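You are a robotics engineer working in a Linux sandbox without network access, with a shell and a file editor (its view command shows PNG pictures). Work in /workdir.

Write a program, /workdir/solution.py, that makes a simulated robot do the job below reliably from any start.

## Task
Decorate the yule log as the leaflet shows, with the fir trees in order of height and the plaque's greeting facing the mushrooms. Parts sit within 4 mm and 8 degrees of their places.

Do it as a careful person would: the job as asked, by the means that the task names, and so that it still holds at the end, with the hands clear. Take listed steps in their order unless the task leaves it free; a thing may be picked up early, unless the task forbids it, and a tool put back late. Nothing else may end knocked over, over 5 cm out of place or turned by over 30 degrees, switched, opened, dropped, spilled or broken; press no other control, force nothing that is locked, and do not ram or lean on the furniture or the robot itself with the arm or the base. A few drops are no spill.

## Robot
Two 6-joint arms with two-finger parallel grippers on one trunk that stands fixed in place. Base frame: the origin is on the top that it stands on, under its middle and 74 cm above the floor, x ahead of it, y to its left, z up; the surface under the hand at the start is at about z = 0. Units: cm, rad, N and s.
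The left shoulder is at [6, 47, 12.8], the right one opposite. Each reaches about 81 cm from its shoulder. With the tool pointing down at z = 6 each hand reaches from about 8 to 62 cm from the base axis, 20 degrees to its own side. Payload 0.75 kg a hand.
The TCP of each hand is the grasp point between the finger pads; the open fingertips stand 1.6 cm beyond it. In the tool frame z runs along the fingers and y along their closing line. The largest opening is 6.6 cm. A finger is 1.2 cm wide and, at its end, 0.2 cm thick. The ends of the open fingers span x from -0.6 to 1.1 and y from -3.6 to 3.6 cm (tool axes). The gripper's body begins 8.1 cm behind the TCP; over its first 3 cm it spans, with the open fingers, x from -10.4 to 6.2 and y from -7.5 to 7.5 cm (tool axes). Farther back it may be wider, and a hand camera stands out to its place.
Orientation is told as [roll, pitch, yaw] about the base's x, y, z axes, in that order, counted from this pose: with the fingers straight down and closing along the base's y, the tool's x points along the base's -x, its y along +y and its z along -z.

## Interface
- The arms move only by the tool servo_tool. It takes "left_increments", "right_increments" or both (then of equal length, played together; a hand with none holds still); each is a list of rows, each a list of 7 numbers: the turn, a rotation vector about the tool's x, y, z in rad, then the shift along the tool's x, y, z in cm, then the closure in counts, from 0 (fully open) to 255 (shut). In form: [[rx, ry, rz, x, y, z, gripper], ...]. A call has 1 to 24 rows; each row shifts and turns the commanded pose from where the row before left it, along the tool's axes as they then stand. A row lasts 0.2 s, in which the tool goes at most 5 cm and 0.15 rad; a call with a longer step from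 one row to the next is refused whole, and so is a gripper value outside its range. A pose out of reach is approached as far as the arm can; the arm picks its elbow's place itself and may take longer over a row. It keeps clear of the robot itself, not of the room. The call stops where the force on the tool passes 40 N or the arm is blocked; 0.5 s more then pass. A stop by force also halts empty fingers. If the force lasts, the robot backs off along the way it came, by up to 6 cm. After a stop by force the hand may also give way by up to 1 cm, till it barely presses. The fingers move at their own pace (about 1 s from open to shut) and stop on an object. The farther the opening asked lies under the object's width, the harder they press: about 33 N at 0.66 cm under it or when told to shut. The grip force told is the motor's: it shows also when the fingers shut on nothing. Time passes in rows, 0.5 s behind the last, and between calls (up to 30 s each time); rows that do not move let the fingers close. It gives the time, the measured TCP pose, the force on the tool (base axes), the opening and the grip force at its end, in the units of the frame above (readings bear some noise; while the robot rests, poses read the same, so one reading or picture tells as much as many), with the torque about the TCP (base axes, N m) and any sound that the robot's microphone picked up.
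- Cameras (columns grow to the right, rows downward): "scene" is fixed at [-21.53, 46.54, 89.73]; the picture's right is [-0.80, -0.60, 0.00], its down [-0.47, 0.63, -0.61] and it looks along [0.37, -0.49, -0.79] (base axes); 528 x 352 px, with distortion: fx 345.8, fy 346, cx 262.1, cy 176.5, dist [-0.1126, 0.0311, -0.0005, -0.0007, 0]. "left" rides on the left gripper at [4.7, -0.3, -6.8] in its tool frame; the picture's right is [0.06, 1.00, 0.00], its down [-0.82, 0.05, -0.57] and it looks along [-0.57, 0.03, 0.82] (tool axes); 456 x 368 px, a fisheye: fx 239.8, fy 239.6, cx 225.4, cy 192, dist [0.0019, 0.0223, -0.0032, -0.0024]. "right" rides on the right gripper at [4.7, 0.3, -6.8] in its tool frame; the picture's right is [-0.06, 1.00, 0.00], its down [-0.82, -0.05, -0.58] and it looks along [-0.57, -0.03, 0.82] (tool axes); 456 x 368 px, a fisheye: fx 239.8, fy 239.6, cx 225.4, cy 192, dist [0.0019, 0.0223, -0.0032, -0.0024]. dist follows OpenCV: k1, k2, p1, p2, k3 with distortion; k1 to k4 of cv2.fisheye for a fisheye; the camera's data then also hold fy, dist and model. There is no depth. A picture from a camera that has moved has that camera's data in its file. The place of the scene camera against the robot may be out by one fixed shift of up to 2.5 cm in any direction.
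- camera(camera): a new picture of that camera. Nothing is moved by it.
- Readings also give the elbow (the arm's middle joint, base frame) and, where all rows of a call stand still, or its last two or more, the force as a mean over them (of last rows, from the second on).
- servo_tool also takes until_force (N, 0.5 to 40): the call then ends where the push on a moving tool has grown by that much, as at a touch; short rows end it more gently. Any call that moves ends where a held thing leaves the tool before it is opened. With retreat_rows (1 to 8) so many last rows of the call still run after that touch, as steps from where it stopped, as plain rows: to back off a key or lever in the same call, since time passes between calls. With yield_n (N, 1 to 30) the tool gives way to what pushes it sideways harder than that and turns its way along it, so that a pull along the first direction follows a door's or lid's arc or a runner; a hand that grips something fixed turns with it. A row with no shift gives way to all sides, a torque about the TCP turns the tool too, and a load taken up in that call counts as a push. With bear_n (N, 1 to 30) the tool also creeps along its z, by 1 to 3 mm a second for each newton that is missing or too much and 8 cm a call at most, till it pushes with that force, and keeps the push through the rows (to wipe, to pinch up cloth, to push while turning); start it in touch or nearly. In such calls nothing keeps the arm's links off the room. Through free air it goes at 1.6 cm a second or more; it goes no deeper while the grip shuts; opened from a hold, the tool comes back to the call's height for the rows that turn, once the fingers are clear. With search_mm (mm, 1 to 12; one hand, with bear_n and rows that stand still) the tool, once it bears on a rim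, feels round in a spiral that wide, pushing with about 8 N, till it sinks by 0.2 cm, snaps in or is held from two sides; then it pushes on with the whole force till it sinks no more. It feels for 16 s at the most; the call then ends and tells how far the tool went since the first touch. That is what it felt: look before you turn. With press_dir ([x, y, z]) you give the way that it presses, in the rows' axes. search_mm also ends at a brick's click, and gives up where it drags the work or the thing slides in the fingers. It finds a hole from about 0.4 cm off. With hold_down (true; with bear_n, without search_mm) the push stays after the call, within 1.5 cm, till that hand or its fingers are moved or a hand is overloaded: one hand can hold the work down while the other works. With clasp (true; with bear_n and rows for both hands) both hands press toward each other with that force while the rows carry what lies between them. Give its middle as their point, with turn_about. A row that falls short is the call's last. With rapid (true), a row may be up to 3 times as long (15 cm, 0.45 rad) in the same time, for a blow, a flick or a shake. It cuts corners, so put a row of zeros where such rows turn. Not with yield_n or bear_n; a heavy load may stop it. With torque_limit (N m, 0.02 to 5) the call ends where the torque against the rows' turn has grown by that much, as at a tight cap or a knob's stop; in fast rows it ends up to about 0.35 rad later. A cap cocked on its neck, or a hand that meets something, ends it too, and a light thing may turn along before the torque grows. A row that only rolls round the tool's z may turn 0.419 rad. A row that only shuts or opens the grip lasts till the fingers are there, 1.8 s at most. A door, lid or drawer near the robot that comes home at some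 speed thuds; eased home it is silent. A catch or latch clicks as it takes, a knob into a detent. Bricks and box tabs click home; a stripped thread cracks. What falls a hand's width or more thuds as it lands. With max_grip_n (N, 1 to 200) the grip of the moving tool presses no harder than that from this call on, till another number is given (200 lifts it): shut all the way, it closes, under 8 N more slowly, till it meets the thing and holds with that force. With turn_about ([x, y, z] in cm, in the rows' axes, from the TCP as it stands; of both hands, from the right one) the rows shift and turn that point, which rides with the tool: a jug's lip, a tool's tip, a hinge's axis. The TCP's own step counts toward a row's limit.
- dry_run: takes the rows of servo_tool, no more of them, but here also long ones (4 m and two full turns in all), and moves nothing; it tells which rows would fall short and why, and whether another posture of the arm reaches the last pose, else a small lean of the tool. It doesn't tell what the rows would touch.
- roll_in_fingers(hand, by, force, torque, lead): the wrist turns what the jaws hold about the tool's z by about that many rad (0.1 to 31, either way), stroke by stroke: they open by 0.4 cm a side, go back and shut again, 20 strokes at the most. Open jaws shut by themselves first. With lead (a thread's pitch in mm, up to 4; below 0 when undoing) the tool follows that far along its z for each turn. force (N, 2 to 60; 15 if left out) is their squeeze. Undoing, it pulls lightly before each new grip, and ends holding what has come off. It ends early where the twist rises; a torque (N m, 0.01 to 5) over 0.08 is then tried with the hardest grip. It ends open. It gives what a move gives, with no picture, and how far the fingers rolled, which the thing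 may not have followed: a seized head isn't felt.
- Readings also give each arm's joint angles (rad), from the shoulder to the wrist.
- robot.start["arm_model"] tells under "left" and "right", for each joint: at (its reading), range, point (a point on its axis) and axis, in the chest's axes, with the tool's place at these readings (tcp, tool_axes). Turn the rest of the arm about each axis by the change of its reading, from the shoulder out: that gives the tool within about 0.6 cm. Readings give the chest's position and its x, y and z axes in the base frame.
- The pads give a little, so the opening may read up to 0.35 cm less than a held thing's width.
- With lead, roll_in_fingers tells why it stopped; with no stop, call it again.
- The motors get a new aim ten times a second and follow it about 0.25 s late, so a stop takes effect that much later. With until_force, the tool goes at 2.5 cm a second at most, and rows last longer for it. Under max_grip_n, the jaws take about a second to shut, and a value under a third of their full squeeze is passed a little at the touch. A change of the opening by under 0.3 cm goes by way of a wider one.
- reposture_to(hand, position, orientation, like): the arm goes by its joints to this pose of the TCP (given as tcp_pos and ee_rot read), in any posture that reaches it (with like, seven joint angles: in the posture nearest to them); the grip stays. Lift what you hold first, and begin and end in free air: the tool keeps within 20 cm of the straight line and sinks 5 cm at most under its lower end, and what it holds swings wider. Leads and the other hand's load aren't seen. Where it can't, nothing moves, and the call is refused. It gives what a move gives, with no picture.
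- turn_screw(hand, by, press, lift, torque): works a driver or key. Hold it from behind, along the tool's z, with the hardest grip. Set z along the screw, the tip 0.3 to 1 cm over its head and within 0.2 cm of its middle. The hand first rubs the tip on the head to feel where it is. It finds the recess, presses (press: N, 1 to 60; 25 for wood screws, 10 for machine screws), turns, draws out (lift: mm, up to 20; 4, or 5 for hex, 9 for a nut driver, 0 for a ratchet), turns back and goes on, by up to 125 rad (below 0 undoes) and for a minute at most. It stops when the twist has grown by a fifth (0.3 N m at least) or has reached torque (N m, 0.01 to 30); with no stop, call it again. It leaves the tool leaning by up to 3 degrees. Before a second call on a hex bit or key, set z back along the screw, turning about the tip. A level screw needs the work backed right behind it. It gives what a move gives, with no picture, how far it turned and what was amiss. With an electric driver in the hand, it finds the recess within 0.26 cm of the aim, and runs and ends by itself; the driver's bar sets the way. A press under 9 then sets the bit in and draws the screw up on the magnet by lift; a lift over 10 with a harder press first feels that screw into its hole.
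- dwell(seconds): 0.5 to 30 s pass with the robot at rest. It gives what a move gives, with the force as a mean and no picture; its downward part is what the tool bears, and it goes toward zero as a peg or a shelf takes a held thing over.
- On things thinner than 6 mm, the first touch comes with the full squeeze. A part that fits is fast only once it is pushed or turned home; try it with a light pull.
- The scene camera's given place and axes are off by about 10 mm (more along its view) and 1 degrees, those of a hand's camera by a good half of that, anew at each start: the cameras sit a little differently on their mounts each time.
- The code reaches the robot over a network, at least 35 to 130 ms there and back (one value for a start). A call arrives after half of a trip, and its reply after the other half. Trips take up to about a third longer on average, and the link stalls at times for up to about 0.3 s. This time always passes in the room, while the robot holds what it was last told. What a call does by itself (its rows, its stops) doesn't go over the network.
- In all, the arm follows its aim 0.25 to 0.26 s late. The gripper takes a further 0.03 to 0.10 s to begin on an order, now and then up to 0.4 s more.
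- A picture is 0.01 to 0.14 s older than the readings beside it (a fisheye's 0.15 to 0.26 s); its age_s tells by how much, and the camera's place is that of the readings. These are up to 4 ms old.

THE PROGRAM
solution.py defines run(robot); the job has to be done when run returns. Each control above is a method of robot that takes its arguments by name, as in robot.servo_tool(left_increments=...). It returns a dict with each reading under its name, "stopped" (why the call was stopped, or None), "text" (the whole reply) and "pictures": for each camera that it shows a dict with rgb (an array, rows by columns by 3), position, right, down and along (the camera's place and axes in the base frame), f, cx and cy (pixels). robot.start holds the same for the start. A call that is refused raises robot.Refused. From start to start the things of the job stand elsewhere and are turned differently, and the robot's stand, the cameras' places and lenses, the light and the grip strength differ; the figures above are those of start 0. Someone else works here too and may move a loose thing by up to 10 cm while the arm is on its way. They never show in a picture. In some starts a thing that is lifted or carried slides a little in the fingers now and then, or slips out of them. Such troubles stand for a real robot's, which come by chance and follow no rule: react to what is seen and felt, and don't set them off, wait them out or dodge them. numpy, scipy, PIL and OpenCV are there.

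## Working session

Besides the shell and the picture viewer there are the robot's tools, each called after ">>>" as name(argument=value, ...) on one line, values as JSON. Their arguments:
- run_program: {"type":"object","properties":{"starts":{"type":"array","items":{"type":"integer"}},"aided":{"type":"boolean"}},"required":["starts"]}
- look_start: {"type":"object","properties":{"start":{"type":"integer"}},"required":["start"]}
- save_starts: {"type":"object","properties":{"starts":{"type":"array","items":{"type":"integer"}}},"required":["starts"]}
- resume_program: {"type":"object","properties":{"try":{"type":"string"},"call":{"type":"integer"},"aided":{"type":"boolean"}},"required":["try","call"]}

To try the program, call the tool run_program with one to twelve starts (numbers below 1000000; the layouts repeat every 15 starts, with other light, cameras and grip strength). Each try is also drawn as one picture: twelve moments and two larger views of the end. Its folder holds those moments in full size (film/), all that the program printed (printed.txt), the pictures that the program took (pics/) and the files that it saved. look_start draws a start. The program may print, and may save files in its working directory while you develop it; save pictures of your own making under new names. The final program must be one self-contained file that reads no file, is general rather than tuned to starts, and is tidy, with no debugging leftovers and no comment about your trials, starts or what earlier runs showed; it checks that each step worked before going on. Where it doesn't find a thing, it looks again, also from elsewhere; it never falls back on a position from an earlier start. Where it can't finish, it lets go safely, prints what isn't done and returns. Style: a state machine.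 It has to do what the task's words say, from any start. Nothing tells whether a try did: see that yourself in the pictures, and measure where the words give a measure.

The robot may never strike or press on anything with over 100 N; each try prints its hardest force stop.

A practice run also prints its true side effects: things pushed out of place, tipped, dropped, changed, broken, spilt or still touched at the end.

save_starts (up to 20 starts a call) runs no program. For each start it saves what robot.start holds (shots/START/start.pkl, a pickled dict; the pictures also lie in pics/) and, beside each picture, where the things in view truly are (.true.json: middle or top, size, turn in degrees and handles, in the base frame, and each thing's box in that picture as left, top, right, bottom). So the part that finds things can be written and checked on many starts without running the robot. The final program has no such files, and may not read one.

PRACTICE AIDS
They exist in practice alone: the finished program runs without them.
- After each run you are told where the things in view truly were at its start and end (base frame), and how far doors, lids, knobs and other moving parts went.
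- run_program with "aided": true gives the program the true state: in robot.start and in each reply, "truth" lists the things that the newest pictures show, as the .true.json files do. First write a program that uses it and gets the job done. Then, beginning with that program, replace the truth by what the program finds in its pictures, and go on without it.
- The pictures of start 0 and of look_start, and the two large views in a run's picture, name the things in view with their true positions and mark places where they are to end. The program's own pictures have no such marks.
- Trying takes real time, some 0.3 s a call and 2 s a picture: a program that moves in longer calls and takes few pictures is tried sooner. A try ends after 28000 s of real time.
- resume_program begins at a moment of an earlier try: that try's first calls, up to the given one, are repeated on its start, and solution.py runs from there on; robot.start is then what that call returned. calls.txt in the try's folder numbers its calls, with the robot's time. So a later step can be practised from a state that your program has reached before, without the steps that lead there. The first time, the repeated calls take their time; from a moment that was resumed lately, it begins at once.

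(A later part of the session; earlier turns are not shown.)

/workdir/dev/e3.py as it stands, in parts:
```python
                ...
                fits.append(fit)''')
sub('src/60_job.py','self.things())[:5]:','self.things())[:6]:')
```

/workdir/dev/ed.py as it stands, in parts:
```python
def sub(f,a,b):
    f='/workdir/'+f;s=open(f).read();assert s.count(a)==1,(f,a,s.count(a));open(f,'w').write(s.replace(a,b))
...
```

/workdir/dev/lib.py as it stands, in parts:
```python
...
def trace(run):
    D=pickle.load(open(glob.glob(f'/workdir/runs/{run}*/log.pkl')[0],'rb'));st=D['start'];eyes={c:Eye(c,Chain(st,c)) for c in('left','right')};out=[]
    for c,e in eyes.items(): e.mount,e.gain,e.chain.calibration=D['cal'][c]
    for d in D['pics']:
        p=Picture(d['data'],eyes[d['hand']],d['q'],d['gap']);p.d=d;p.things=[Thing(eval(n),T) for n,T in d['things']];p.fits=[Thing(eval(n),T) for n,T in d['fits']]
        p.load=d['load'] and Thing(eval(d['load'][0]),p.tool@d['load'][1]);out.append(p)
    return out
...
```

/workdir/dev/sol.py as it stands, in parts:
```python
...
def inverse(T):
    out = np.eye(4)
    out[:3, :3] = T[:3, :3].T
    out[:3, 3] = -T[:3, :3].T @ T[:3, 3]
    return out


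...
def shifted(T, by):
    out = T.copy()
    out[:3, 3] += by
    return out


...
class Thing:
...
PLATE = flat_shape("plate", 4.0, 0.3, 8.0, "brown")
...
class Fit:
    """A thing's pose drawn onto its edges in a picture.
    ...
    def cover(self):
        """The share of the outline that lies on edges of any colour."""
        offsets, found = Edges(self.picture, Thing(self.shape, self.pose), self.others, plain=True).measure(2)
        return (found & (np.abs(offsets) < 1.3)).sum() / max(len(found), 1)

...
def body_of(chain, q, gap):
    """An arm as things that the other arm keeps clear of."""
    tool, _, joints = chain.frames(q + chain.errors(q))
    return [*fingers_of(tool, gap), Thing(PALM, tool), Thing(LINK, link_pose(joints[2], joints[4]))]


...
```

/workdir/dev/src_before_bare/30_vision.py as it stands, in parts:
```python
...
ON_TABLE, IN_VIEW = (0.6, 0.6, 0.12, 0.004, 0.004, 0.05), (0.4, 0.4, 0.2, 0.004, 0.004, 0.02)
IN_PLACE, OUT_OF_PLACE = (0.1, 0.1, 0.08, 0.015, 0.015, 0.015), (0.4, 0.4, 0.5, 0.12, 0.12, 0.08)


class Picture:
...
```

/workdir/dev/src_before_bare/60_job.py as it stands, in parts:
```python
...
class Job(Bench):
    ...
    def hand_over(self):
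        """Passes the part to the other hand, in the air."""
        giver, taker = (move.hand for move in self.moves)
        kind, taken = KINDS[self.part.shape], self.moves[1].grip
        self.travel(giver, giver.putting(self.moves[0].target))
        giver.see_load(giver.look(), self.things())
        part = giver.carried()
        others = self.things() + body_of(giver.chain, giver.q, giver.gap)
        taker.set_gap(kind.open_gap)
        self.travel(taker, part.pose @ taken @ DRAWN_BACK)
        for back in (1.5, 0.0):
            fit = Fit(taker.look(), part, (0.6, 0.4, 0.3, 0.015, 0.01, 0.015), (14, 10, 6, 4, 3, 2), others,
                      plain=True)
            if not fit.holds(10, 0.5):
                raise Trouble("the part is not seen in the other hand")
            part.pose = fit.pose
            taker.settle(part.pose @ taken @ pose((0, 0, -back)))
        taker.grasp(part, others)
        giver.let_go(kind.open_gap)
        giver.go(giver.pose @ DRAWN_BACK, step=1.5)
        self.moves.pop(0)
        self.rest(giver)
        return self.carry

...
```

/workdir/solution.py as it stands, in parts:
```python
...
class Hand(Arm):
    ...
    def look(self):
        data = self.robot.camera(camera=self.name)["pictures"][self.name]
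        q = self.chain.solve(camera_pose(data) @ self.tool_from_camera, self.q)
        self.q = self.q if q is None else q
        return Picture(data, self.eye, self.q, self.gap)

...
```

View /workdir/view/a.png

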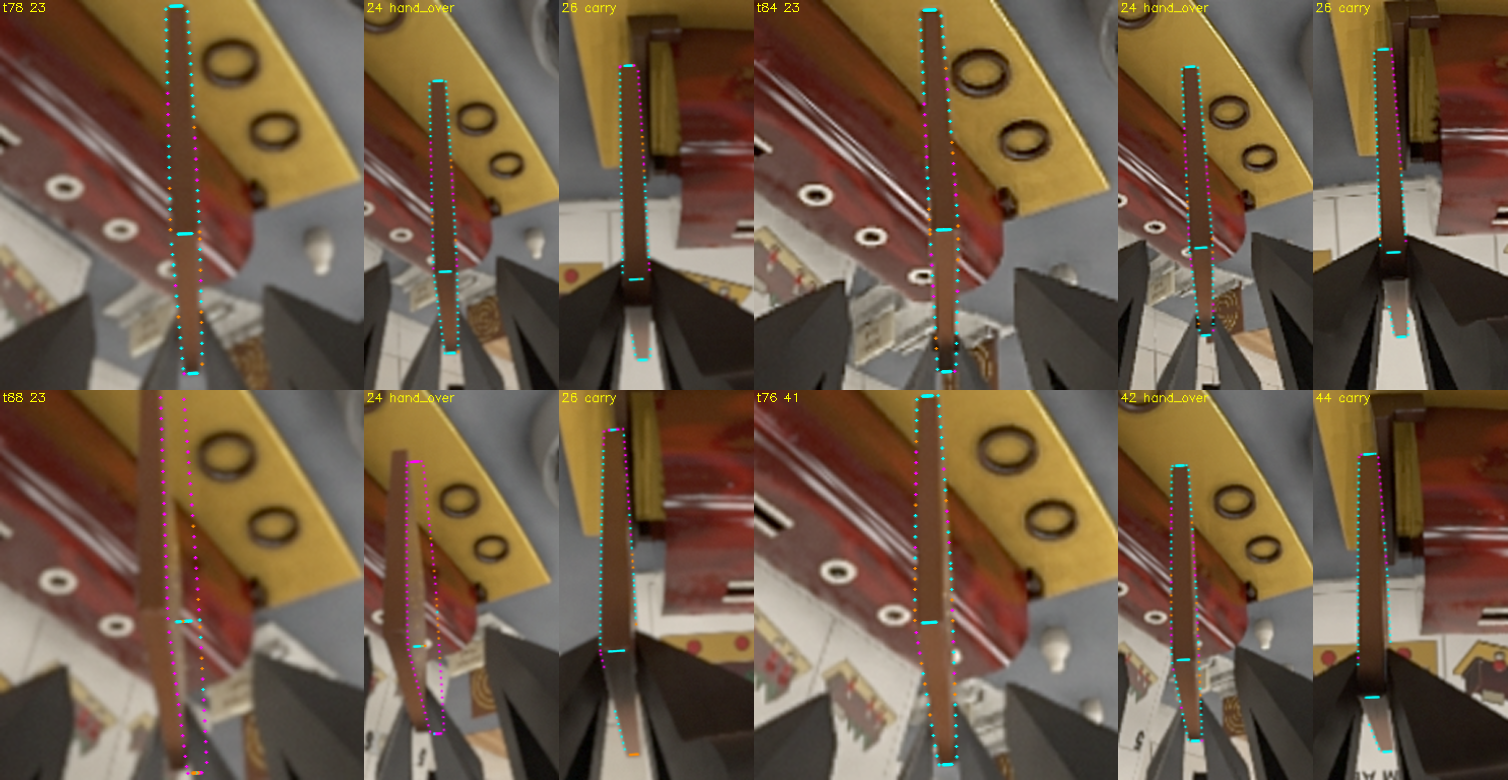

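```bash
cd /workdir/dev; sed -n 1,17p lib.py | cut -c1-200; grep -n "def trace" -A14 lib.py | cut -c1-220; cat > mt3.py <<'E'
from lib import *
import glob
for f in sorted(glob.glob('/workdir/runs/048_*/log.pkl')+glob.glob('/workdir/runs/049_*/log.pkl')):
    r=f.split('/')[3];P=trace(r)
    k=[i for i,p in enumerate(P) if p.d['state']=='hand_over' and p.d['hand']=='right'][0]
    g=P[k-1];part=Thing(PLATE,g.tool@g.d['load'][1]);p=P[k]
    others=[Thing(eval(s),T) for s,T in p.d['things']]+body_of(g.eye.chain,g.q,g.gap)
    out=[]
    for aside in (0,-.5,.5):
        fit=Fit(p,Thing(PLATE,shifted(part.pose,aside*p.tool[:3,1])),(0.6,0.4,0.3,0.015,0.01,0.015),(14,10,6,4,3,2),others,plain=True)
        d=(inverse(part.pose)@fit.pose)[:3,3]*10
        out.append(f'{fit.cover():.2f} {d[0]:5.1f},{d[1]:5.1f},{d[2]:5.1f}')
    print(r,' | '.join(out))
E
python mt3.py
```

```text
import pickle,warnings,sys,time;sys.path.insert(0,'/workdir/dev')
from sol import *
import sol
from geo import grid
np.set_printoptions(precision=2,suppress=True,linewidth=170)
def overlay(p,things,box=None,s=1,others=(),reach=3,hidden=True,text='',gamma=.75):
    if box is None: box=(0,0,456,368)
    if len(box)==3:
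        c=p.project(np.array(box[0]));box=(int(np.clip(c[0]-box[1],0,456-2*box[1])),int(np.clip(c[1]-box[2],0,368-2*box[2])),box[1],box[2]);box=(box[0],box[1],box[0]+2*box[2],box[1]+2*box[3])
    im=np.clip(255*(np.clip(p.raw*p.eye.gain/255,0,1))**gamma,0,255).astype(np.uint8)
    im=cv2.resize(np.ascontiguousarray(im[box[1]:box[3],box[0]:box[2],::-1]),None,fx=s,fy=s,interpolation=cv2.INTER_CUBIC)
    for t in things:
        e=Edges(p,t,[o for o in list(things)+list(others) if o is not t],hidden=hidden);d,f=e.measure(reach)
        for u,dd,ff in zip(e.pixels,d,f):
            cv2.circle(im,tuple(np.round(((u-box[:2]+.5)*s-.5)*16).astype(int).tolist()),int(16*(.6 if s<2 else 1.1)),(255,255,0) if ff and abs(dd)<1.3 else (0,140,255) if ff else (255,0,255),-1,cv2.L
    cv2.putText(im,text,(2,11),0,.4,(0,255,255))
    return im
86:def trace(run):
87-    D=pickle.load(open(glob.glob(f'/workdir/runs/{run}*/log.pkl')[0],'rb'));st=D['start'];eyes={c:Eye(c,Chain(st,c)) for c in('left','right')};out=[]
88-    for c,e in eyes.items(): e.mount,e.gain,e.chain.calibration=D['cal'][c]
89-    for d in D['pics']:
90-        p=Picture(d['data'],eyes[d['hand']],d['q'],d['gap']);p.d=d;p.things=[Thing(eval(n),T) for n,T in d['things']];p.fits=[Thing(eval(n),T) for n,T in d['fits']]
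91-        p.load=d['load'] and Thing(eval(d['load'][0]),p.tool@d['load'][1]);out.append(p)
92-    return out
93-def sheet(ims,cols,name='a'):
94-    h=max(i.shape[0] for i in ims);w=max(i.shape[1] for i in ims);M=np.zeros((-(-len(ims)//cols)*h,cols*w,3),np.uint8)
95-    for k,i in enumerate(ims):M[k//cols*h:k//cols*h+i.shape[0],k%cols*w:k%cols*w+i.shape[1]]=i
96-    cv2.imwrite(f'/workdir/view/{name}.png',M)
97-def boxwire(im,p,T,solid,box,s,col=(0,255,0)):
98-    c=apply(T,solid.corners)
99-    for a,b in solid.ends:
100-        u=(p.project(np.linspace(c[a],c[b],12))-box[:2]+.5)*s-.5
048_start114 0.50   1.1,  1.0,  1.6 | 0.50  -1.0,  4.9,  1.3 | 0.94  -2.3, -4.4,  0.6
048_start116 0.92  -3.7, -0.1, -2.5 | 0.55   2.7,  6.3,  2.2 | 0.59  -7.3, -7.0, -2.5
048_start123 0.95  -2.2,  1.1, -0.5 | 0.96  -2.2,  1.2, -0.5 | 0.60  -4.2, -4.2,  1.7
048_start52 0.80   0.6,  1.2, -6.6 | 0.78   0.6,  1.1, -6.5 | 0.62  -2.5, -5.2,  0.4
048_start58 0.93  -4.3,  0.7, -1.5 | 0.94  -4.3,  0.8, -1.5 | 0.58  -0.6, -4.8,  0.6
048_start60 0.90  -1.4,  1.3, -1.4 | 0.91  -1.4,  1.3, -1.4 | 0.61  -3.4, -6.2,  0.8
048_start65 0.93  -2.6, -0.9, -3.5 | 0.61   0.1,  5.2,  0.1 | 0.87  -2.7, -2.1, -3.6
048_start66 0.91  -2.9,  2.5, -1.3 | 0.95  -3.0,  2.7, -1.4 | 0.49   9.1, -6.7, -1.4
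048_start68 0.95   4.3, -0.3,  0.0 | 0.93   4.3, -0.5, -0.0 | 0.54   3.1,  5.8,  2.3
048_start70 0.97  -2.8,  1.0, -2.2 | 0.95  -2.8,  0.9, -2.2 | 0.49  -3.4, -6.5,  2.1
048_start71 0.95  -2.7,  0.2, -1.0 | 0.62  -4.9,  6.2,  3.5 | 0.60  -6.2, -1.9,  3.0
048_start74 0.94  -3.9,  1.3,  0.1 | 0.92  -3.8,  1.8,  0.1 | 0.57  -8.5, -7.4,  4.4
049_start75 0.94  -1.7,  2.7,  0.3 | 0.95  -1.7,  2.2,  0.3 | 0.82 -10.7, -3.9,  0.9
049_start76 0.88  -5.8,  0.7, -2.1 | 0.87  -5.8,  0.8, -2.1 | 0.62  -3.0, -5.0, -1.6
049_start77 0.97  -2.4,  2.8,  0.1 | 0.97  -2.4,  2.8,  0.1 | 0.63  -9.5, -5.1, -0.3
049_start78 0.94  -2.0,  0.8, -1.3 | 0.94  -2.0,  0.9, -1.3 | 0.73  -8.1, -5.6,  0.3
049_start79 0.92  -2.0, -1.4, -1.8 | 0.56  -0.3,  5.6, -0.6 | 0.93  -2.0, -1.4, -1.9
049_start80 0.87  -1.3,  0.6, -2.1 | 0.86  -1.3,  0.7, -2.1 | 0.58  -2.5, -5.4, -1.5
049_start81 0.92  -2.0,  1.5, -1.0 | 0.93  -2.0,  1.4, -0.9 | 0.57   0.9, -4.7, -0.1
049_start82 0.92  -1.7,  1.1,  0.6 | 0.93  -1.7,  1.1,  0.6 | 0.74   4.7, -5.2,  2.0
049_start84 0.96  -3.1, -1.1, -2.8 | 0.59   5.0,  5.0, -0.0 | 0.93  -3.0, -1.3, -2.8
049_start85 0.88  -2.1,  1.4, -3.5 | 0.86  -2.1,  1.5, -3.5 | 0.58  -3.3, -4.8,  1.8
049_start87 0.92  -1.7,  0.9, -2.3 | 0.91  -1.6,  0.9, -2.2 | 0.66   0.7, -5.5, -1.5
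049_start88 0.89  -3.6,  2.2, -2.2 | 0.88  -3.6,  2.2, -2.2 | 0.60   1.2, -4.0, -0.9
```

```bash
cd /workdir/dev; python - <<'E'
from ed import *
sub('src/60_job.py','''            fit = Fit(taker.look(), part, (0.6, 0.4, 0.3, 0.015, 0.01, 0.015), (14, 10, 6, 4, 3, 2), others,
                      plain=True)
''','''            picture = taker.look()
            fit = max((Fit(picture, Thing(part.shape, shifted(part.pose, aside * picture.tool[:3, 1])), IN_OTHER_HAND,
                           (14, 10, 6, 4, 3, 2), others, plain=True) for aside in (0, -0.45, 0.45)), key=Fit.cover)
''')
sub('src/30_vision.py','''(0.4, 0.4, 0.5, 0.12, 0.12, 0.08)
''','''(0.4, 0.4, 0.5, 0.12, 0.12, 0.08)
IN_OTHER_HAND = (0.6, 0.4, 0.3, 0.015, 0.01, 0.015)
''')
E
cd ..; ./build.sh; cp solution.py dev/baseline5.py; python -m pyflakes solution.py 2>&1 | head; python -c "import solution"; grep -n "open(\|pickle\|DEV\|truth" solution.py | head
```

```text
python3.13: No module named pyflakes
```

>>> run_program(starts=[124,125,126,127,128,129,130,131,132,133,134,135])

```text
start 124: the program ran to its end; ended at 1101 s after 505 calls; force stops 0; side effects: none; picture: runs/050_start124/film.png
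truly, at the start (base frame, cm): chocolate end plate middle [18.2, 32.7, 4.6], turned -82.0 degrees; chocolate end plate middle [19.0, 27.3, 4.6], turned -82.0 degrees; greeting plaque middle [19.8, 21.8, 2.7], turned 8.0 degrees; tall fir tree middle [22.5, -34.3, 4.8], turned 80.0 degrees; medium fir tree middle [21.4, -40.8, 4.3], turned 80.0 degrees; small fir tree middle [23.6, -27.8, 3.9], turned 80.0 degrees; mushroom stem middle [9.9, 31.8, 1.7], turned 64.0 degrees; mushroom cap middle [13.7, -23.9, 0.9], turned 108.0 degrees; mushroom stem middle [3.5, 27.3, 1.7], turned 90.0 degrees; mushroom cap middle [4.3, -31.9, 0.9], turned 52.0 degrees; mushroom stem middle [2.2, 8.0, 1.7], turned 103.0 degrees; mushroom cap middle [11.0, -30.2, 0.9], turned 93.0 degrees; yule log leaflet middle [36.2, 1.4, 14.5], turned -92.0 degrees; yule log middle [16.5, -2.2, 3.8], turned -90.0 degrees; chocolate rack middle [19.0, 27.3, 0.9], turned -82.0 degrees; tree block middle [22.5, -34.3, 1.5], turned -100.0 degrees
truly, at the end (base frame, cm): chocolate end plate middle [19.2, 10.6, 4.8], turned 90.0 degrees; chocolate end plate middle [19.1, -15.1, 4.8], turned 90.0 degrees; greeting plaque middle [19.1, -9.5, 8.5], turned -90.0 degrees; tall fir tree middle [19.1, 7.0, 9.4], turned 20.0 degrees; medium fir tree middle [19.2, 2.0, 8.9], turned 49.0 degrees; small fir tree middle [19.2, -2.5, 8.5], turned 39.0 degrees; mushroom stem middle [11.6, -10.7, 2.5], turned -27.0 degrees; mushroom cap middle [11.3, 0.3, 4.3], turned 17.0 degrees; mushroom stem middle [11.2, 0.3, 2.5], turned 9.0 degrees; mushroom cap middle [11.6, -10.7, 4.3], turned -160.0 degrees; mushroom cap middle [11.5, 6.4, 4.3], turned -127.0 degrees; tree block middle [22.8, -33.7, 1.5], turned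 -100.0 degrees; chocolate rack middle [19.0, 27.3, 0.9], turned -82.0 degrees; yule log middle [16.5, -2.2, 3.8], turned -90.0 degrees; yule log leaflet middle [36.2, 1.4, 14.5], turned -92.0 degrees
The yule log is decorated.

start 125: the program ran to its end; ended at 1134 s after 541 calls; force stops 0; side effects: none; picture: runs/050_start125/film.png
truly, at the start (base frame, cm): chocolate end plate middle [16.5, 32.6, 4.6], turned -79.0 degrees; chocolate end plate middle [17.6, 27.2, 4.6], turned -79.0 degrees; greeting plaque middle [18.6, 21.8, 2.7], turned 11.0 degrees; tall fir tree middle [25.0, -34.8, 4.8], turned 68.0 degrees; medium fir tree middle [22.6, -40.9, 4.3], turned 68.0 degrees; small fir tree middle [27.5, -28.7, 3.9], turned 68.0 degrees; mushroom stem middle [2.0, 29.9, 1.7], turned 93.0 degrees; mushroom cap middle [14.7, -22.5, 0.9], turned 128.0 degrees; mushroom stem middle [2.8, 25.3, 1.7], turned 99.0 degrees; mushroom cap middle [7.0, -32.2, 0.9], turned 87.0 degrees; mushroom stem middle [4.0, 17.6, 1.7], turned 94.0 degrees; mushroom cap middle [14.2, -35.0, 0.9], turned 99.0 degrees; yule log leaflet middle [34.6, -1.6, 14.5], turned -89.0 degrees; tree block middle [25.0, -34.8, 1.5], turned -112.0 degrees; yule log middle [16.5, -2.2, 3.8], turned -90.0 degrees; chocolate rack middle [17.6, 27.2, 0.9], turned -79.0 degrees
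truly, at the end (base frame, cm): chocolate end plate middle [19.0, -15.1, 4.8], turned -90.0 degrees; chocolate end plate middle [19.1, 10.6, 4.8], turned -90.0 degrees; greeting plaque middle [19.1, -9.5, 8.5], turned -90.0 degrees; tall fir tree middle [19.1, 7.0, 9.4], turned -100.0 degrees; medium fir tree middle [19.1, 2.0, 8.9], turned 59.0 degrees; small fir tree middle [19.1, -2.5, 8.5], turned -170.0 degrees; mushroom cap middle [11.2, 0.3, 4.3], turned 29.0 degrees; mushroom stem middle [11.2, 0.3, 2.5], turned 141.0 degrees; mushroom cap middle [11.6, -10.6, 4.3], turned -114.0 degrees; mushroom stem middle [11.6, -10.7, 2.5], turned -16.0 degrees; mushroom cap middle [11.5, 6.2, 4.3], turned -132.0 degrees; tree block middle [24.9, -34.8, 1.5], turned -113.0 degrees; chocolate rack middle [17.6, 27.2, 0.9], turned -79.0 degrees; yule log leaflet middle [34.6, -1.6, 14.5], turned -89.0 degrees; yule log middle [16.5, -2.2, 3.8], turned -90.0 degrees
The yule log is decorated.

start 126: the program ran to its end; ended at 1023 s after 468 calls; force stops 0; side effects: none; picture: runs/050_start126/film.png
truly, at the start (base frame, cm): chocolate end plate middle [29.2, 37.7, 4.6], turned -59.0 degrees; chocolate end plate middle [32.0, 33.0, 4.6], turned -59.0 degrees; greeting plaque middle [34.8, 28.2, 2.7], turned 31.0 degrees; tall fir tree middle [20.0, -31.4, 4.8], turned 83.0 degrees; medium fir tree middle [19.2, -38.0, 4.3], turned 83.0 degrees; small fir tree middle [20.8, -24.9, 3.9], turned 83.0 degrees; mushroom stem middle [17.8, 29.9, 1.7], turned 65.0 degrees; mushroom cap middle [3.6, -13.4, 0.9], turned 72.0 degrees; mushroom stem middle [0.9, 32.1, 1.7], turned 96.0 degrees; mushroom cap middle [5.9, -23.8, 0.9], turned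 127.0 degrees; mushroom stem middle [1.9, 20.0, 1.7], turned 119.0 degrees; mushroom cap middle [-0.3, -31.3, 0.9], turned 122.0 degrees; yule log leaflet middle [32.9, 0.5, 14.5], turned -90.0 degrees; yule log middle [16.5, 2.8, 3.8], turned -90.0 degrees; tree block middle [20.0, -31.4, 1.5], turned -97.0 degrees; chocolate rack middle [32.0, 33.0, 0.9], turned -59.0 degrees
truly, at the end (base frame, cm): chocolate end plate middle [19.0, -10.1, 4.8], turned 90.0 degrees; chocolate end plate middle [19.0, 15.6, 4.8], turned -90.0 degrees; greeting plaque middle [19.1, -4.5, 8.5], turned -90.0 degrees; tall fir tree middle [19.1, 12.0, 9.4], turned -40.0 degrees; medium fir tree middle [19.2, 6.9, 8.9], turned 0.0 degrees; small fir tree middle [19.1, 2.5, 8.5], turned 80.0 degrees; mushroom stem middle [11.5, -5.8, 2.5], turned 116.0 degrees; mushroom cap middle [11.6, -5.9, 4.3], turned 142.0 degrees; mushroom cap middle [11.3, 5.2, 4.3], turned 27.0 degrees; mushroom stem middle [11.2, 5.3, 2.5], turned -120.0 degrees; mushroom cap middle [11.6, 11.3, 4.3], turned -88.0 degrees; tree block middle [20.1, -31.4, 1.5], turned -96.0 degrees; chocolate rack middle [31.9, 33.1, 0.9], turned -59.0 degrees; yule log middle [16.5, 2.7, 3.8], turned -90.0 degrees; yule log leaflet middle [32.9, 0.5, 14.5], turned -90.0 degrees
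The yule log is decorated.

start 127: the program ran to its end; ended at 1097 s after 504 calls; force stops 0; side effects: none; picture: runs/050_start127/film.png
truly, at the start (base frame, cm): chocolate end plate middle [17.6, 37.2, 4.6], turned -93.0 degrees; chocolate end plate middle [17.4, 31.7, 4.6], turned -93.0 degrees; greeting plaque middle [17.1, 26.2, 2.7], turned -3.0 degrees; tall fir tree middle [20.2, -31.2, 4.8], turned 104.0 degrees; medium fir tree middle [21.8, -37.6, 4.3], turned 104.0 degrees; small fir tree middle [18.6, -24.8, 3.9], turned 104.0 degrees; mushroom stem middle [-0.5, 20.9, 1.7], turned 126.0 degrees; mushroom cap middle [4.1, -17.2, 0.9], turned 68.0 degrees; mushroom stem middle [9.0, 27.8, 1.7], turned 121.0 degrees; mushroom cap middle [10.9, -32.7, 0.9], turned 52.0 degrees; mushroom stem middle [9.1, 21.5, 1.7], turned 118.0 degrees; mushroom cap middle [2.5, -34.3, 0.9], turned 88.0 degrees; yule log leaflet middle [36.2, -8.0, 14.5], turned -88.0 degrees; yule log middle [16.5, -2.2, 3.8], turned -90.0 degrees; tree block middle [20.2, -31.2, 1.5], turned -76.0 degrees; chocolate rack middle [17.4, 31.7, 0.9], turned -93.0 degrees
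truly, at the end (base frame, cm): chocolate end plate middle [19.2, 10.6, 4.8], turned 90.0 degrees; chocolate end plate middle [19.1, -15.1, 4.8], turned -90.0 degrees; greeting plaque middle [19.1, -9.5, 8.5], turned -90.0 degrees; tall fir tree middle [19.1, 7.0, 9.4], turned -101.0 degrees; medium fir tree middle [19.1, 1.9, 8.9], turned 79.0 degrees; small fir tree middle [19.1, -2.6, 8.5], turned 101.0 degrees; mushroom stem middle [11.6, 6.2, 2.5], turned -64.0 degrees; mushroom cap middle [11.3, 0.4, 4.3], turned -53.0 degrees; mushroom stem middle [11.2, 0.3, 2.5], turned -159.0 degrees; mushroom cap middle [11.6, -10.7, 4.3], turned 143.0 degrees; mushroom stem middle [11.6, -10.7, 2.5], turned 16.0 degrees; mushroom cap middle [11.7, 6.2, 4.3], turned 138.0 degrees; tree block middle [20.2, -31.2, 1.5], turned -76.0 degrees; chocolate rack middle [17.4, 31.7, 0.9], turned -93.0 degrees; yule log leaflet middle [36.2, -8.0, 14.5], turned -88.0 degrees; yule log middle [16.5, -2.3, 3.8], turned -90.0 degrees
fetch: the stem is not where it was
The yule log is decorated.

start 128: the program ran to its end; ended at 1119 s after 519 calls; force stops 0; side effects: none; picture: runs/050_start128/film.png
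truly, at the start (base frame, cm): chocolate end plate middle [20.2, 37.1, 4.6], turned -92.0 degrees; chocolate end plate middle [20.0, 31.6, 4.6], turned -92.0 degrees; greeting plaque middle [19.7, 26.1, 2.7], turned -2.0 degrees; tall fir tree middle [22.3, -30.2, 4.8], turned 80.0 degrees; medium fir tree middle [21.2, -36.8, 4.3], turned 80.0 degrees; small fir tree middle [23.4, -23.7, 3.9], turned 80.0 degrees; mushroom stem middle [0.5, 25.3, 1.7], turned 59.0 degrees; mushroom cap middle [13.1, -22.7, 0.9], turned 122.0 degrees; mushroom stem middle [3.6, 30.7, 1.7], turned 76.0 degrees; mushroom cap middle [8.6, -33.9, 0.9], turned 94.0 degrees; mushroom stem middle [1.5, 18.2, 1.7], turned 126.0 degrees; mushroom cap middle [1.2, -29.4, 0.9], turned 107.0 degrees; yule log leaflet middle [34.5, 2.7, 14.5], turned -87.0 degrees; yule log middle [16.5, -2.2, 3.8], turned -90.0 degrees; tree block middle [22.3, -30.2, 1.5], turned -100.0 degrees; chocolate rack middle [20.0, 31.6, 0.9], turned -92.0 degrees
truly, at the end (base frame, cm): chocolate end plate middle [19.0, -15.2, 4.8], turned -90.0 degrees; chocolate end plate middle [19.0, 10.5, 4.8], turned 90.0 degrees; greeting plaque middle [19.1, -9.6, 8.5], turned -90.0 degrees; tall fir tree middle [19.1, 7.0, 9.4], turned -90.0 degrees; medium fir tree middle [19.1, 1.9, 8.9], turned 44.0 degrees; small fir tree middle [19.1, -2.6, 8.5], turned 61.0 degrees; mushroom stem middle [11.5, 6.2, 2.5], turned -151.0 degrees; mushroom cap middle [11.6, 6.3, 4.3], turned 128.0 degrees; mushroom stem middle [11.6, -10.8, 2.5], turned -64.0 degrees; mushroom cap middle [11.6, -10.9, 4.3], turned 175.0 degrees; mushroom stem middle [11.2, 0.2, 2.5], turned -153.0 degrees; mushroom cap middle [11.2, 0.2, 4.3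], turned -33.0 degrees; tree block middle [22.4, -30.4, 1.5], turned -100.0 degrees; chocolate rack middle [20.0, 31.5, 0.9], turned -92.0 degrees; yule log leaflet middle [34.5, 2.7, 14.5], turned -87.0 degrees; yule log middle [16.5, -2.3, 3.8], turned -90.0 degrees
The yule log is decorated.

start 129: the program ran to its end; ended at 1175 s after 551 calls; force stops 0; side effects: none; picture: runs/050_start129/film.png
truly, at the start (base frame, cm): chocolate end plate middle [28.7, 30.8, 4.6], turned -69.0 degrees; chocolate end plate middle [30.6, 25.6, 4.6], turned -69.0 degrees; greeting plaque middle [32.6, 20.5, 2.7], turned 21.0 degrees; tall fir tree middle [21.7, -31.7, 4.8], turned 92.0 degrees; medium fir tree middle [21.9, -38.2, 4.3], turned 92.0 degrees; small fir tree middle [21.5, -25.1, 3.9], turned 92.0 degrees; mushroom stem middle [0.3, 32.1, 1.7], turned 94.0 degrees; mushroom cap middle [2.0, -19.2, 0.9], turned 87.0 degrees; mushroom stem middle [15.7, 23.4, 1.7], turned 85.0 degrees; mushroom cap middle [10.3, -33.0, 0.9], turned 121.0 degrees; mushroom stem middle [3.0, 19.6, 1.7], turned 96.0 degrees; mushroom cap middle [0.4, -29.8, 0.9], turned 112.0 degrees; yule log leaflet middle [34.3, -9.8, 14.5], turned -87.0 degrees; yule log middle [16.5, -2.2, 3.8], turned -90.0 degrees; tree block middle [21.7, -31.7, 1.5], turned -88.0 degrees; chocolate rack middle [30.6, 25.6, 0.9], turned -69.0 degrees
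truly, at the end (base frame, cm): chocolate end plate middle [19.1, 10.6, 4.8], turned -90.0 degrees; chocolate end plate middle [19.1, -15.0, 4.8], turned 90.0 degrees; greeting plaque middle [19.1, -9.5, 8.5], turned -90.0 degrees; tall fir tree middle [19.1, 7.1, 9.4], turned -101.0 degrees; medium fir tree middle [19.1, 2.0, 8.9], turned -80.0 degrees; small fir tree middle [19.1, -2.5, 8.5], turned -171.0 degrees; mushroom stem middle [11.5, -10.7, 2.5], turned 34.0 degrees; mushroom cap middle [11.5, 6.3, 4.3], turned -84.0 degrees; mushroom stem middle [11.5, 6.3, 2.5], turned -164.0 degrees; mushroom cap middle [11.5, -10.6, 4.3], turned -119.0 degrees; mushroom stem middle [11.2, 0.3, 2.5], turned -163.0 degrees; mushroom cap middle [11.3, 0.4, 4.3], turned -18.0 degrees; tree block middle [21.4, -31.8, 1.5], turned -89.0 degrees; chocolate rack middle [30.7, 25.4, 0.9], turned -68.0 degrees; yule log leaflet middle [34.3, -9.8, 14.5], turned -87.0 degrees; yule log middle [16.5, -2.2, 3.8], turned -90.0 degrees
fetch: the plate is not where it was
The yule log is decorated.

start 130: the program ran to its end; ended at 2325 s after 992 calls; force stops 0; side effects: none; picture: runs/050_start130/film.png
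truly, at the start (base frame, cm): chocolate end plate middle [16.1, 32.0, 4.6], turned -90.0 degrees; chocolate end plate middle [16.1, 26.5, 4.6], turned -90.0 degrees; greeting plaque middle [16.2, 21.0, 2.7], turned 0.0 degrees; tall fir tree middle [19.9, -32.5, 4.8], turned 90.0 degrees; medium fir tree middle [19.8, -39.1, 4.3], turned 90.0 degrees; small fir tree middle [19.9, -25.9, 3.9], turned 90.0 degrees; mushroom stem middle [5.8, 31.3, 1.7], turned 111.0 degrees; mushroom cap middle [2.1, -17.8, 0.9], turned 110.0 degrees; mushroom stem middle [1.1, 18.9, 1.7], turned 78.0 degrees; mushroom cap middle [2.4, -30.3, 0.9], turned 60.0 degrees; mushroom stem middle [2.0, 8.3, 1.7], turned 123.0 degrees; mushroom cap middle [11.1, -34.8, 0.9], turned 94.0 degrees; yule log leaflet middle [35.4, 1.6, 14.5], turned -90.0 degrees; yule log middle [16.5, -2.2, 3.8], turned -90.0 degrees; tree block middle [19.9, -32.5, 1.5], turned -90.0 degrees; chocolate rack middle [16.1, 26.5, 0.9], turned -90.0 degrees
truly, at the end (base frame, cm): chocolate end plate middle [19.0, -15.0, 4.8], turned -90.0 degrees; chocolate end plate middle [19.2, 10.6, 4.8], turned -90.0 degrees; greeting plaque middle [19.1, -9.5, 8.5], turned -90.0 degrees; tall fir tree middle [19.1, 7.1, 9.4], turned -100.0 degrees; medium fir tree middle [19.1, 2.0, 8.9], turned -61.0 degrees; small fir tree middle [19.1, -2.5, 8.5], turned 39.0 degrees; mushroom stem middle [11.5, -10.7, 2.5], turned -20.0 degrees; mushroom cap middle [11.3, 0.4, 4.3], turned 10.0 degrees; mushroom stem middle [11.2, 0.3, 2.5], turned 151.0 degrees; mushroom cap middle [11.5, -10.6, 4.3], turned -160.0 degrees; mushroom stem middle [11.5, 6.3, 2.5], turned -94.0 degrees; mushroom cap middle [11.5, 6.4, 4.3],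 turned -179.0 degrees; tree block middle [19.7, -32.5, 1.5], turned -91.0 degrees; chocolate rack middle [16.2, 26.7, 0.9], turned -89.0 degrees; yule log middle [16.5, -2.2, 3.8], turned -90.0 degrees; yule log leaflet middle [35.4, 1.6, 14.5], turned -90.0 degrees
verify: the left end plate does not sit in its place
verify: the left end plate does not sit in its place
search: a plate is nowhere to be seen
fetch: the plate is not between the fingers
fetch: the left arm was stopped: out of reach
carry: the left arm was stopped: out of reach
The yule log is decorated.

start 131: the program ran to its end; ended at 1059 s after 514 calls; force stops 0; side effects: none; picture: runs/050_start131/film.png
truly, at the start (base frame, cm): chocolate end plate middle [16.8, 35.2, 4.6], turned -72.0 degrees; chocolate end plate middle [18.4, 29.9, 4.6], turned -72.0 degrees; greeting plaque middle [20.1, 24.7, 2.7], turned 18.0 degrees; tall fir tree middle [20.1, -31.7, 4.8], turned 85.0 degrees; medium fir tree middle [19.5, -38.3, 4.3], turned 85.0 degrees; small fir tree middle [20.7, -25.1, 3.9], turned 85.0 degrees; mushroom stem middle [2.5, 32.4, 1.7], turned 69.0 degrees; mushroom cap middle [3.9, -24.3, 0.9], turned 110.0 degrees; mushroom stem middle [7.8, 26.6, 1.7], turned 62.0 degrees; mushroom cap middle [10.0, -29.1, 0.9], turned 120.0 degrees; mushroom stem middle [5.0, 13.8, 1.7], turned 128.0 degrees; mushroom cap middle [0.1, -34.2, 0.9], turned 65.0 degrees; yule log leaflet middle [34.0, -7.8, 14.5], turned -92.0 degrees; yule log middle [16.5, -2.2, 3.8], turned -90.0 degrees; chocolate rack middle [18.4, 29.9, 0.9], turned -72.0 degrees; tree block middle [20.1, -31.7, 1.5], turned -95.0 degrees
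truly, at the end (base frame, cm): chocolate end plate middle [19.1, -15.1, 4.8], turned -90.0 degrees; chocolate end plate middle [19.0, 10.6, 4.8], turned -90.0 degrees; greeting plaque middle [19.1, -9.4, 8.5], turned -90.0 degrees; tall fir tree middle [19.1, 7.1, 9.4], turned -100.0 degrees; medium fir tree middle [19.1, 2.0, 8.9], turned 30.0 degrees; small fir tree middle [19.1, -2.5, 8.5], turned 180.0 degrees; mushroom stem middle [11.5, -10.7, 2.5], turned -60.0 degrees; mushroom cap middle [11.4, 0.3, 4.3], turned 21.0 degrees; mushroom stem middle [11.3, 0.3, 2.5], turned 153.0 degrees; mushroom cap middle [11.6, 6.4, 4.3], turned 170.0 degrees; mushroom cap middle [11.5, -10.6, 4.3], turned 136.0 degrees; tree block middle [20.1, -31.8, 1.5], turned -95.0 degrees; chocolate rack middle [18.4, 30.0, 0.9], turned -72.0 degrees; yule log leaflet middle [34.0, -7.8, 14.5], turned -92.0 degrees; yule log middle [16.5, -2.2, 3.8], turned -90.0 degrees
The yule log is decorated.

start 132: the program ran to its end; ended at 1806 s after 816 calls; force stops 0; side effects: none; picture: runs/050_start132/film.png
truly, at the start (base frame, cm): chocolate end plate middle [20.5, 30.8, 4.6], turned -111.0 degrees; chocolate end plate middle [18.6, 25.6, 4.6], turned -111.0 degrees; greeting plaque middle [16.7, 20.5, 2.7], turned -21.0 degrees; tall fir tree middle [22.9, -35.9, 4.8], turned 83.0 degrees; medium fir tree middle [22.1, -42.5, 4.3], turned 83.0 degrees; small fir tree middle [23.7, -29.4, 3.9], turned 83.0 degrees; mushroom stem middle [0.9, 32.6, 1.7], turned 66.0 degrees; mushroom cap middle [4.2, -19.8, 0.9], turned 72.0 degrees; mushroom stem middle [1.0, 19.4, 1.7], turned 99.0 degrees; mushroom cap middle [3.1, -33.2, 0.9], turned 76.0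 degrees; mushroom stem middle [-0.4, 13.7, 1.7], turned 115.0 degrees; mushroom cap middle [11.5, -35.9, 0.9], turned 96.0 degrees; yule log leaflet middle [35.6, 3.3, 14.5], turned -86.0 degrees; tree block middle [22.9, -35.9, 1.5], turned -97.0 degrees; yule log middle [16.5, -2.2, 3.8], turned -90.0 degrees; chocolate rack middle [18.6, 25.6, 0.9], turned -111.0 degrees
truly, at the end (base frame, cm): chocolate end plate middle [19.1, 10.5, 4.8], turned -90.0 degrees; chocolate end plate middle [19.0, -15.1, 4.8], turned 90.0 degrees; greeting plaque middle [19.1, -9.5, 8.5], turned -90.0 degrees; tall fir tree middle [19.1, 7.0, 9.4], turned -101.0 degrees; medium fir tree middle [19.1, 2.0, 8.9], turned -61.0 degrees; small fir tree middle [19.1, -2.6, 8.5], turned -100.0 degrees; mushroom stem middle [11.5, -10.7, 2.5], turned -62.0 degrees; mushroom cap middle [11.3, 0.3, 4.3], turned -7.0 degrees; mushroom stem middle [11.2, 0.3, 2.5], turned 150.0 degrees; mushroom cap middle [11.4, 6.3, 4.3], turned 137.0 degrees; mushroom cap middle [11.5, -10.7, 4.3], turned -153.0 degrees; tree block middle [22.7, -36.2, 1.5], turned -97.0 degrees; chocolate rack middle [18.7, 25.8, 0.9], turned -111.0 degrees; yule log leaflet middle [35.6, 3.3, 14.5], turned -86.0 degrees; yule log middle [16.5, -2.3, 3.8], turned -90.0 degrees
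verify: the right end plate does not sit in its place
search: a plate is nowhere to be seen
fetch: the stem is not where it was
The yule log is decorated.

start 133: the program ran to its end; ended at 1663 s after 756 calls; force stops 0; side effects: none; picture: runs/050_start133/film.png
truly, at the start (base frame, cm): chocolate end plate middle [18.6, 29.8, 4.6], turned -81.0 degrees; chocolate end plate middle [19.4, 24.4, 4.6], turned -81.0 degrees; greeting plaque middle [20.3, 18.9, 2.7], turned 9.0 degrees; tall fir tree middle [21.8, -34.1, 4.8], turned 71.0 degrees; medium fir tree middle [19.7, -40.4, 4.3], turned 71.0 degrees; small fir tree middle [23.9, -27.9, 3.9], turned 71.0 degrees; mushroom stem middle [9.1, 33.0, 1.7], turned 90.0 degrees; mushroom cap middle [1.7, -21.0, 0.9], turned 109.0 degrees; mushroom stem middle [-0.6, 26.1, 1.7], turned 105.0 degrees; mushroom cap middle [9.2, -22.7, 0.9], turned 108.0 degrees; mushroom stem middle [-1.4, 10.5, 1.7], turned 77.0 degrees; mushroom cap middle [8.4, -28.9, 0.9], turned 83.0 degrees; yule log leaflet middle [34.8, 5.6, 14.5], turned -87.0 degrees; chocolate rack middle [19.4, 24.4, 0.9], turned -81.0 degrees; yule log middle [16.5, -2.2, 3.8], turned -90.0 degrees; tree block middle [21.8, -34.1, 1.5], turned -109.0 degrees
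truly, at the end (base frame, cm): chocolate end plate middle [19.0, -15.0, 4.8], turned 90.0 degrees; chocolate end plate middle [19.1, 10.6, 4.8], turned -90.0 degrees; greeting plaque middle [19.1, -9.5, 8.5], turned -90.0 degrees; tall fir tree middle [19.1, 7.1, 9.4], turned -100.0 degrees; medium fir tree middle [19.1, 2.0, 8.9], turned -59.0 degrees; small fir tree middle [19.1, -2.5, 8.5], turned -111.0 degrees; mushroom stem middle [11.6, 6.3, 2.5], turned -11.0 degrees; mushroom cap middle [11.2, 0.4, 4.3], turned 88.0 degrees; mushroom stem middle [11.2, 0.3, 2.5], turned 155.0 degrees; mushroom cap middle [11.6, 6.3, 4.3], turned 99.0 degrees; mushroom stem middle [11.5, -10.7, 2.5], turned 107.0 degrees; mushroom cap middle [11.5, -10.6, 4.3], turned 123.0 degrees; tree block middle [21.4, -34.4, 1.5], turned -109.0 degrees; chocolate rack middle [19.4, 24.4, 0.9], turned -81.0 degrees; yule log leaflet middle [34.8, 5.6, 14.5], turned -87.0 degrees; yule log middle [16.5, -2.2, 3.8], turned -90.0 degrees
verify: the left end plate does not sit in its place
search: a plate is nowhere to be seen
The yule log is decorated.

start 134: the program ran to its end; ended at 971 s after 471 calls; force stops 0; side effects: none; picture: runs/050_start134/film.png
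truly, at the start (base frame, cm): chocolate end plate middle [22.6, 33.0, 4.6], turned -58.0 degrees; chocolate end plate middle [25.6, 28.4, 4.6], turned -58.0 degrees; greeting plaque middle [28.5, 23.7, 2.7], turned 32.0 degrees; tall fir tree middle [23.1, -32.2, 4.8], turned 91.0 degrees; medium fir tree middle [23.3, -38.8, 4.3], turned 91.0 degrees; small fir tree middle [22.9, -25.6, 3.9], turned 91.0 degrees; mushroom stem middle [0.6, 22.7, 1.7], turned 83.0 degrees; mushroom cap middle [2.5, -16.4, 0.9], turned 88.0 degrees; mushroom stem middle [7.5, 27.8, 1.7], turned 115.0 degrees; mushroom cap middle [9.8, -22.9, 0.9], turned 53.0 degrees; mushroom stem middle [11.1, 20.4, 1.7], turned 96.0 degrees; mushroom cap middle [14.4, -31.6, 0.9], turned 59.0 degrees; yule log leaflet middle [36.2, -4.6, 14.5], turned -88.0 degrees; yule log middle [16.5, -2.2, 3.8], turned -90.0 degrees; tree block middle [23.1, -32.2, 1.5], turned -89.0 degrees; chocolate rack middle [25.6, 28.4, 0.9], turned -58.0 degrees
truly, at the end (base frame, cm): chocolate end plate middle [19.0, -15.1, 4.8], turned 90.0 degrees; chocolate end plate middle [19.1, 10.6, 4.8], turned -90.0 degrees; greeting plaque middle [19.1, -9.5, 8.5], turned -90.0 degrees; tall fir tree middle [19.1, 7.0, 9.4], turned -101.0 degrees; medium fir tree middle [19.1, 1.9, 8.9], turned 70.0 degrees; small fir tree middle [19.1, -2.6, 8.5], turned 100.0 degrees; mushroom stem middle [11.5, -10.8, 2.5], turned 93.0 degrees; mushroom cap middle [11.5, -10.8, 4.3], turned 169.0 degrees; mushroom stem middle [11.2, 0.3, 2.5], turned -154.0 degrees; mushroom cap middle [11.2, 0.4, 4.3], turned -17.0 degrees; mushroom stem middle [11.6, 6.3, 2.5], turned 107.0 degrees; mushroom cap middle [11.6, 6.3, 4.3],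 turned -140.0 degrees; tree block middle [23.2, -32.2, 1.5], turned -89.0 degrees; chocolate rack middle [25.5, 28.5, 0.9], turned -58.0 degrees; yule log leaflet middle [36.2, -4.6, 14.5], turned -88.0 degrees; yule log middle [16.5, -2.3, 3.8], turned -90.0 degrees
The yule log is decorated.

start 135: the program ran to its end; ended at 1099 s after 507 calls; force stops 0; side effects: none; picture: runs/050_start135/film.png
truly, at the start (base frame, cm): chocolate end plate middle [20.1, 35.7, 4.6], turned -55.0 degrees; chocolate end plate middle [23.2, 31.1, 4.6], turned -55.0 degrees; greeting plaque middle [26.4, 26.6, 2.7], turned 35.0 degrees; tall fir tree middle [26.6, -35.3, 4.8], turned 81.0 degrees; medium fir tree middle [25.6, -41.9, 4.3], turned 81.0 degrees; small fir tree middle [27.6, -28.8, 3.9], turned 81.0 degrees; mushroom stem middle [0.4, 20.5, 1.7], turned 91.0 degrees; mushroom cap middle [3.6, -23.5, 0.9], turned 105.0 degrees; mushroom stem middle [11.6, 25.3, 1.7], turned 114.0 degrees; mushroom cap middle [16.9, -22.5, 0.9], turned 101.0 degrees; mushroom stem middle [2.6, 16.5, 1.7], turned 102.0 degrees; mushroom cap middle [2.9, -34.5, 0.9], turned 72.0 degrees; yule log leaflet middle [34.6, -2.1, 14.5], turned -90.0 degrees; tree block middle [26.6, -35.3, 1.5], turned -99.0 degrees; yule log middle [16.5, -2.2, 3.8], turned -90.0 degrees; chocolate rack middle [23.2, 31.1, 0.9], turned -55.0 degrees
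truly, at the end (base frame, cm): chocolate end plate middle [19.1, -15.1, 4.8], turned -90.0 degrees; chocolate end plate middle [19.1, 10.6, 4.8], turned -90.0 degrees; greeting plaque middle [19.1, -9.5, 8.5], turned -90.0 degrees; tall fir tree middle [19.1, 7.1, 9.4], turned -101.0 degrees; medium fir tree middle [19.1, 2.0, 8.9], turned 70.0 degrees; small fir tree middle [19.1, -2.5, 8.5], turned 69.0 degrees; mushroom stem middle [11.3, 0.2, 2.5], turned 122.0 degrees; mushroom cap middle [11.3, 0.3, 4.3], turned 15.0 degrees; mushroom stem middle [11.5, -10.7, 2.5], turned 18.0 degrees; mushroom cap middle [11.6, 6.4, 4.3], turned -20.0 degrees; mushroom stem middle [11.6, 6.3, 2.5], turned -108.0 degrees; mushroom cap middle [11.5, -10.6, 4.3], turned -159.0 degrees; tree block middle [26.2, -35.4, 1.5], turned -99.0 degrees; chocolate rack middle [23.3, 31.1, 0.9], turned -55.0 degrees; yule log leaflet middle [34.6, -2.1, 14.5], turned -90.0 degrees; yule log middle [16.5, -2.2, 3.8], turned -90.0 degrees
fetch: the stem is not where it was
The yule log is decorated.
```

```bash
cd /workdir; ls runs/050_start132 runs/050_start132/pics | head -30; ls runs/050_start132/pics | wc -l; sed -n 1,12p runs/050_start132/calls.txt | cut -c1-200; grep -n "camera" runs/050_start132/calls.txt | sed -n 19,45p | cut -c1-120; cat runs/050_start132/pics/$(ls runs/050_start132/pics | grep json | sed -n 10p) | head -c 700
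```

```text
runs/050_start132:
calls.txt
film
film.png
pics
printed.txt
solution.py

runs/050_start132/pics:
000_left.json
000_left.png
000_right.json
000_right.png
000_scene.json
000_scene.png
004_left.json
004_left.png
008_right.json
008_right.png
010_left.json
010_left.png
012_left.json
012_left.png
015_left.json
015_left.png
017_left.json
017_left.png
021_left.json
021_left.png
024_left.json
360
1 2.2 s servo_tool
2 7.3 s servo_tool
3 7.4 s camera
4 9.3 s servo_tool
5 14.1 s servo_tool
6 14.2 s camera
7 15.9 s servo_tool
8 16.0 s camera
9 18.4 s servo_tool
10 18.4 s camera
11 20.8 s servo_tool
12 20.8 s camera
44:44 103.4 s camera
47:47 107.3 s camera
50:50 110.6 s camera
55:55 124.0 s camera
59:59 138.8 s camera
62:62 144.0 s camera
65:65 148.0 s camera
68:68 151.3 s camera
74:74 166.9 s camera
77:77 171.2 s camera
94:94 205.3 s camera
98:98 212.7 s camera
107:107 229.6 s camera
111:111 236.9 s camera
115:115 247.6 s camera
119:119 256.3 s camera
123:123 264.4 s camera
127:127 276.1 s camera
131:131 293.0 s camera
135:135 300.9 s camera
139:139 312.4 s camera
142:142 325.6 s camera
146:146 333.0 s camera
150:150 344.0 s camera
153:153 351.3 s camera
157:157 359.0 s camera
161:161 369.3 s camera
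{"position": [10.23, 4.39, 28.76], "right": [0.1121, 0.9937, -0.004], "down": [0.8149, -0.0896, 0.5726], "along": [0.5686, -0.0674, -0.8199], "f": 239.8, "cx": 225.4, "cy": 192.0, "fy": 239.6, "dist": [0.0019, 0.0223, -0.0032, -0.0024], "model": "fisheye", "age_s": 0.19}
```

>>> save_starts(starts=[130,132,133,124,125,126,127,128,129,131,134,135])

```text
shots/130: start.pkl, pics/000_scene.true.json, pics/000_right.true.json, pics/000_left.true.json
shots/132: start.pkl, pics/000_scene.true.json, pics/000_right.true.json, pics/000_left.true.json
shots/133: start.pkl, pics/000_scene.true.json, pics/000_right.true.json, pics/000_left.true.json
shots/124: start.pkl, pics/000_scene.true.json, pics/000_right.true.json, pics/000_left.true.json
shots/125: start.pkl, pics/000_scene.true.json, pics/000_right.true.json, pics/000_left.true.json
shots/126: start.pkl, pics/000_scene.true.json, pics/000_right.true.json, pics/000_left.true.json
shots/127: start.pkl, pics/000_scene.true.json, pics/000_right.true.json, pics/000_left.true.json
shots/128: start.pkl, pics/000_scene.true.json, pics/000_right.true.json, pics/000_left.true.json
shots/129: start.pkl, pics/000_scene.true.json, pics/000_right.true.json, pics/000_left.true.json
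shots/131: start.pkl, pics/000_scene.true.json, pics/000_right.true.json, pics/000_left.true.json
shots/134: start.pkl, pics/000_scene.true.json, pics/000_right.true.json, pics/000_left.true.json
shots/135: start.pkl, pics/000_scene.true.json, pics/000_right.true.json, pics/000_left.true.json
```

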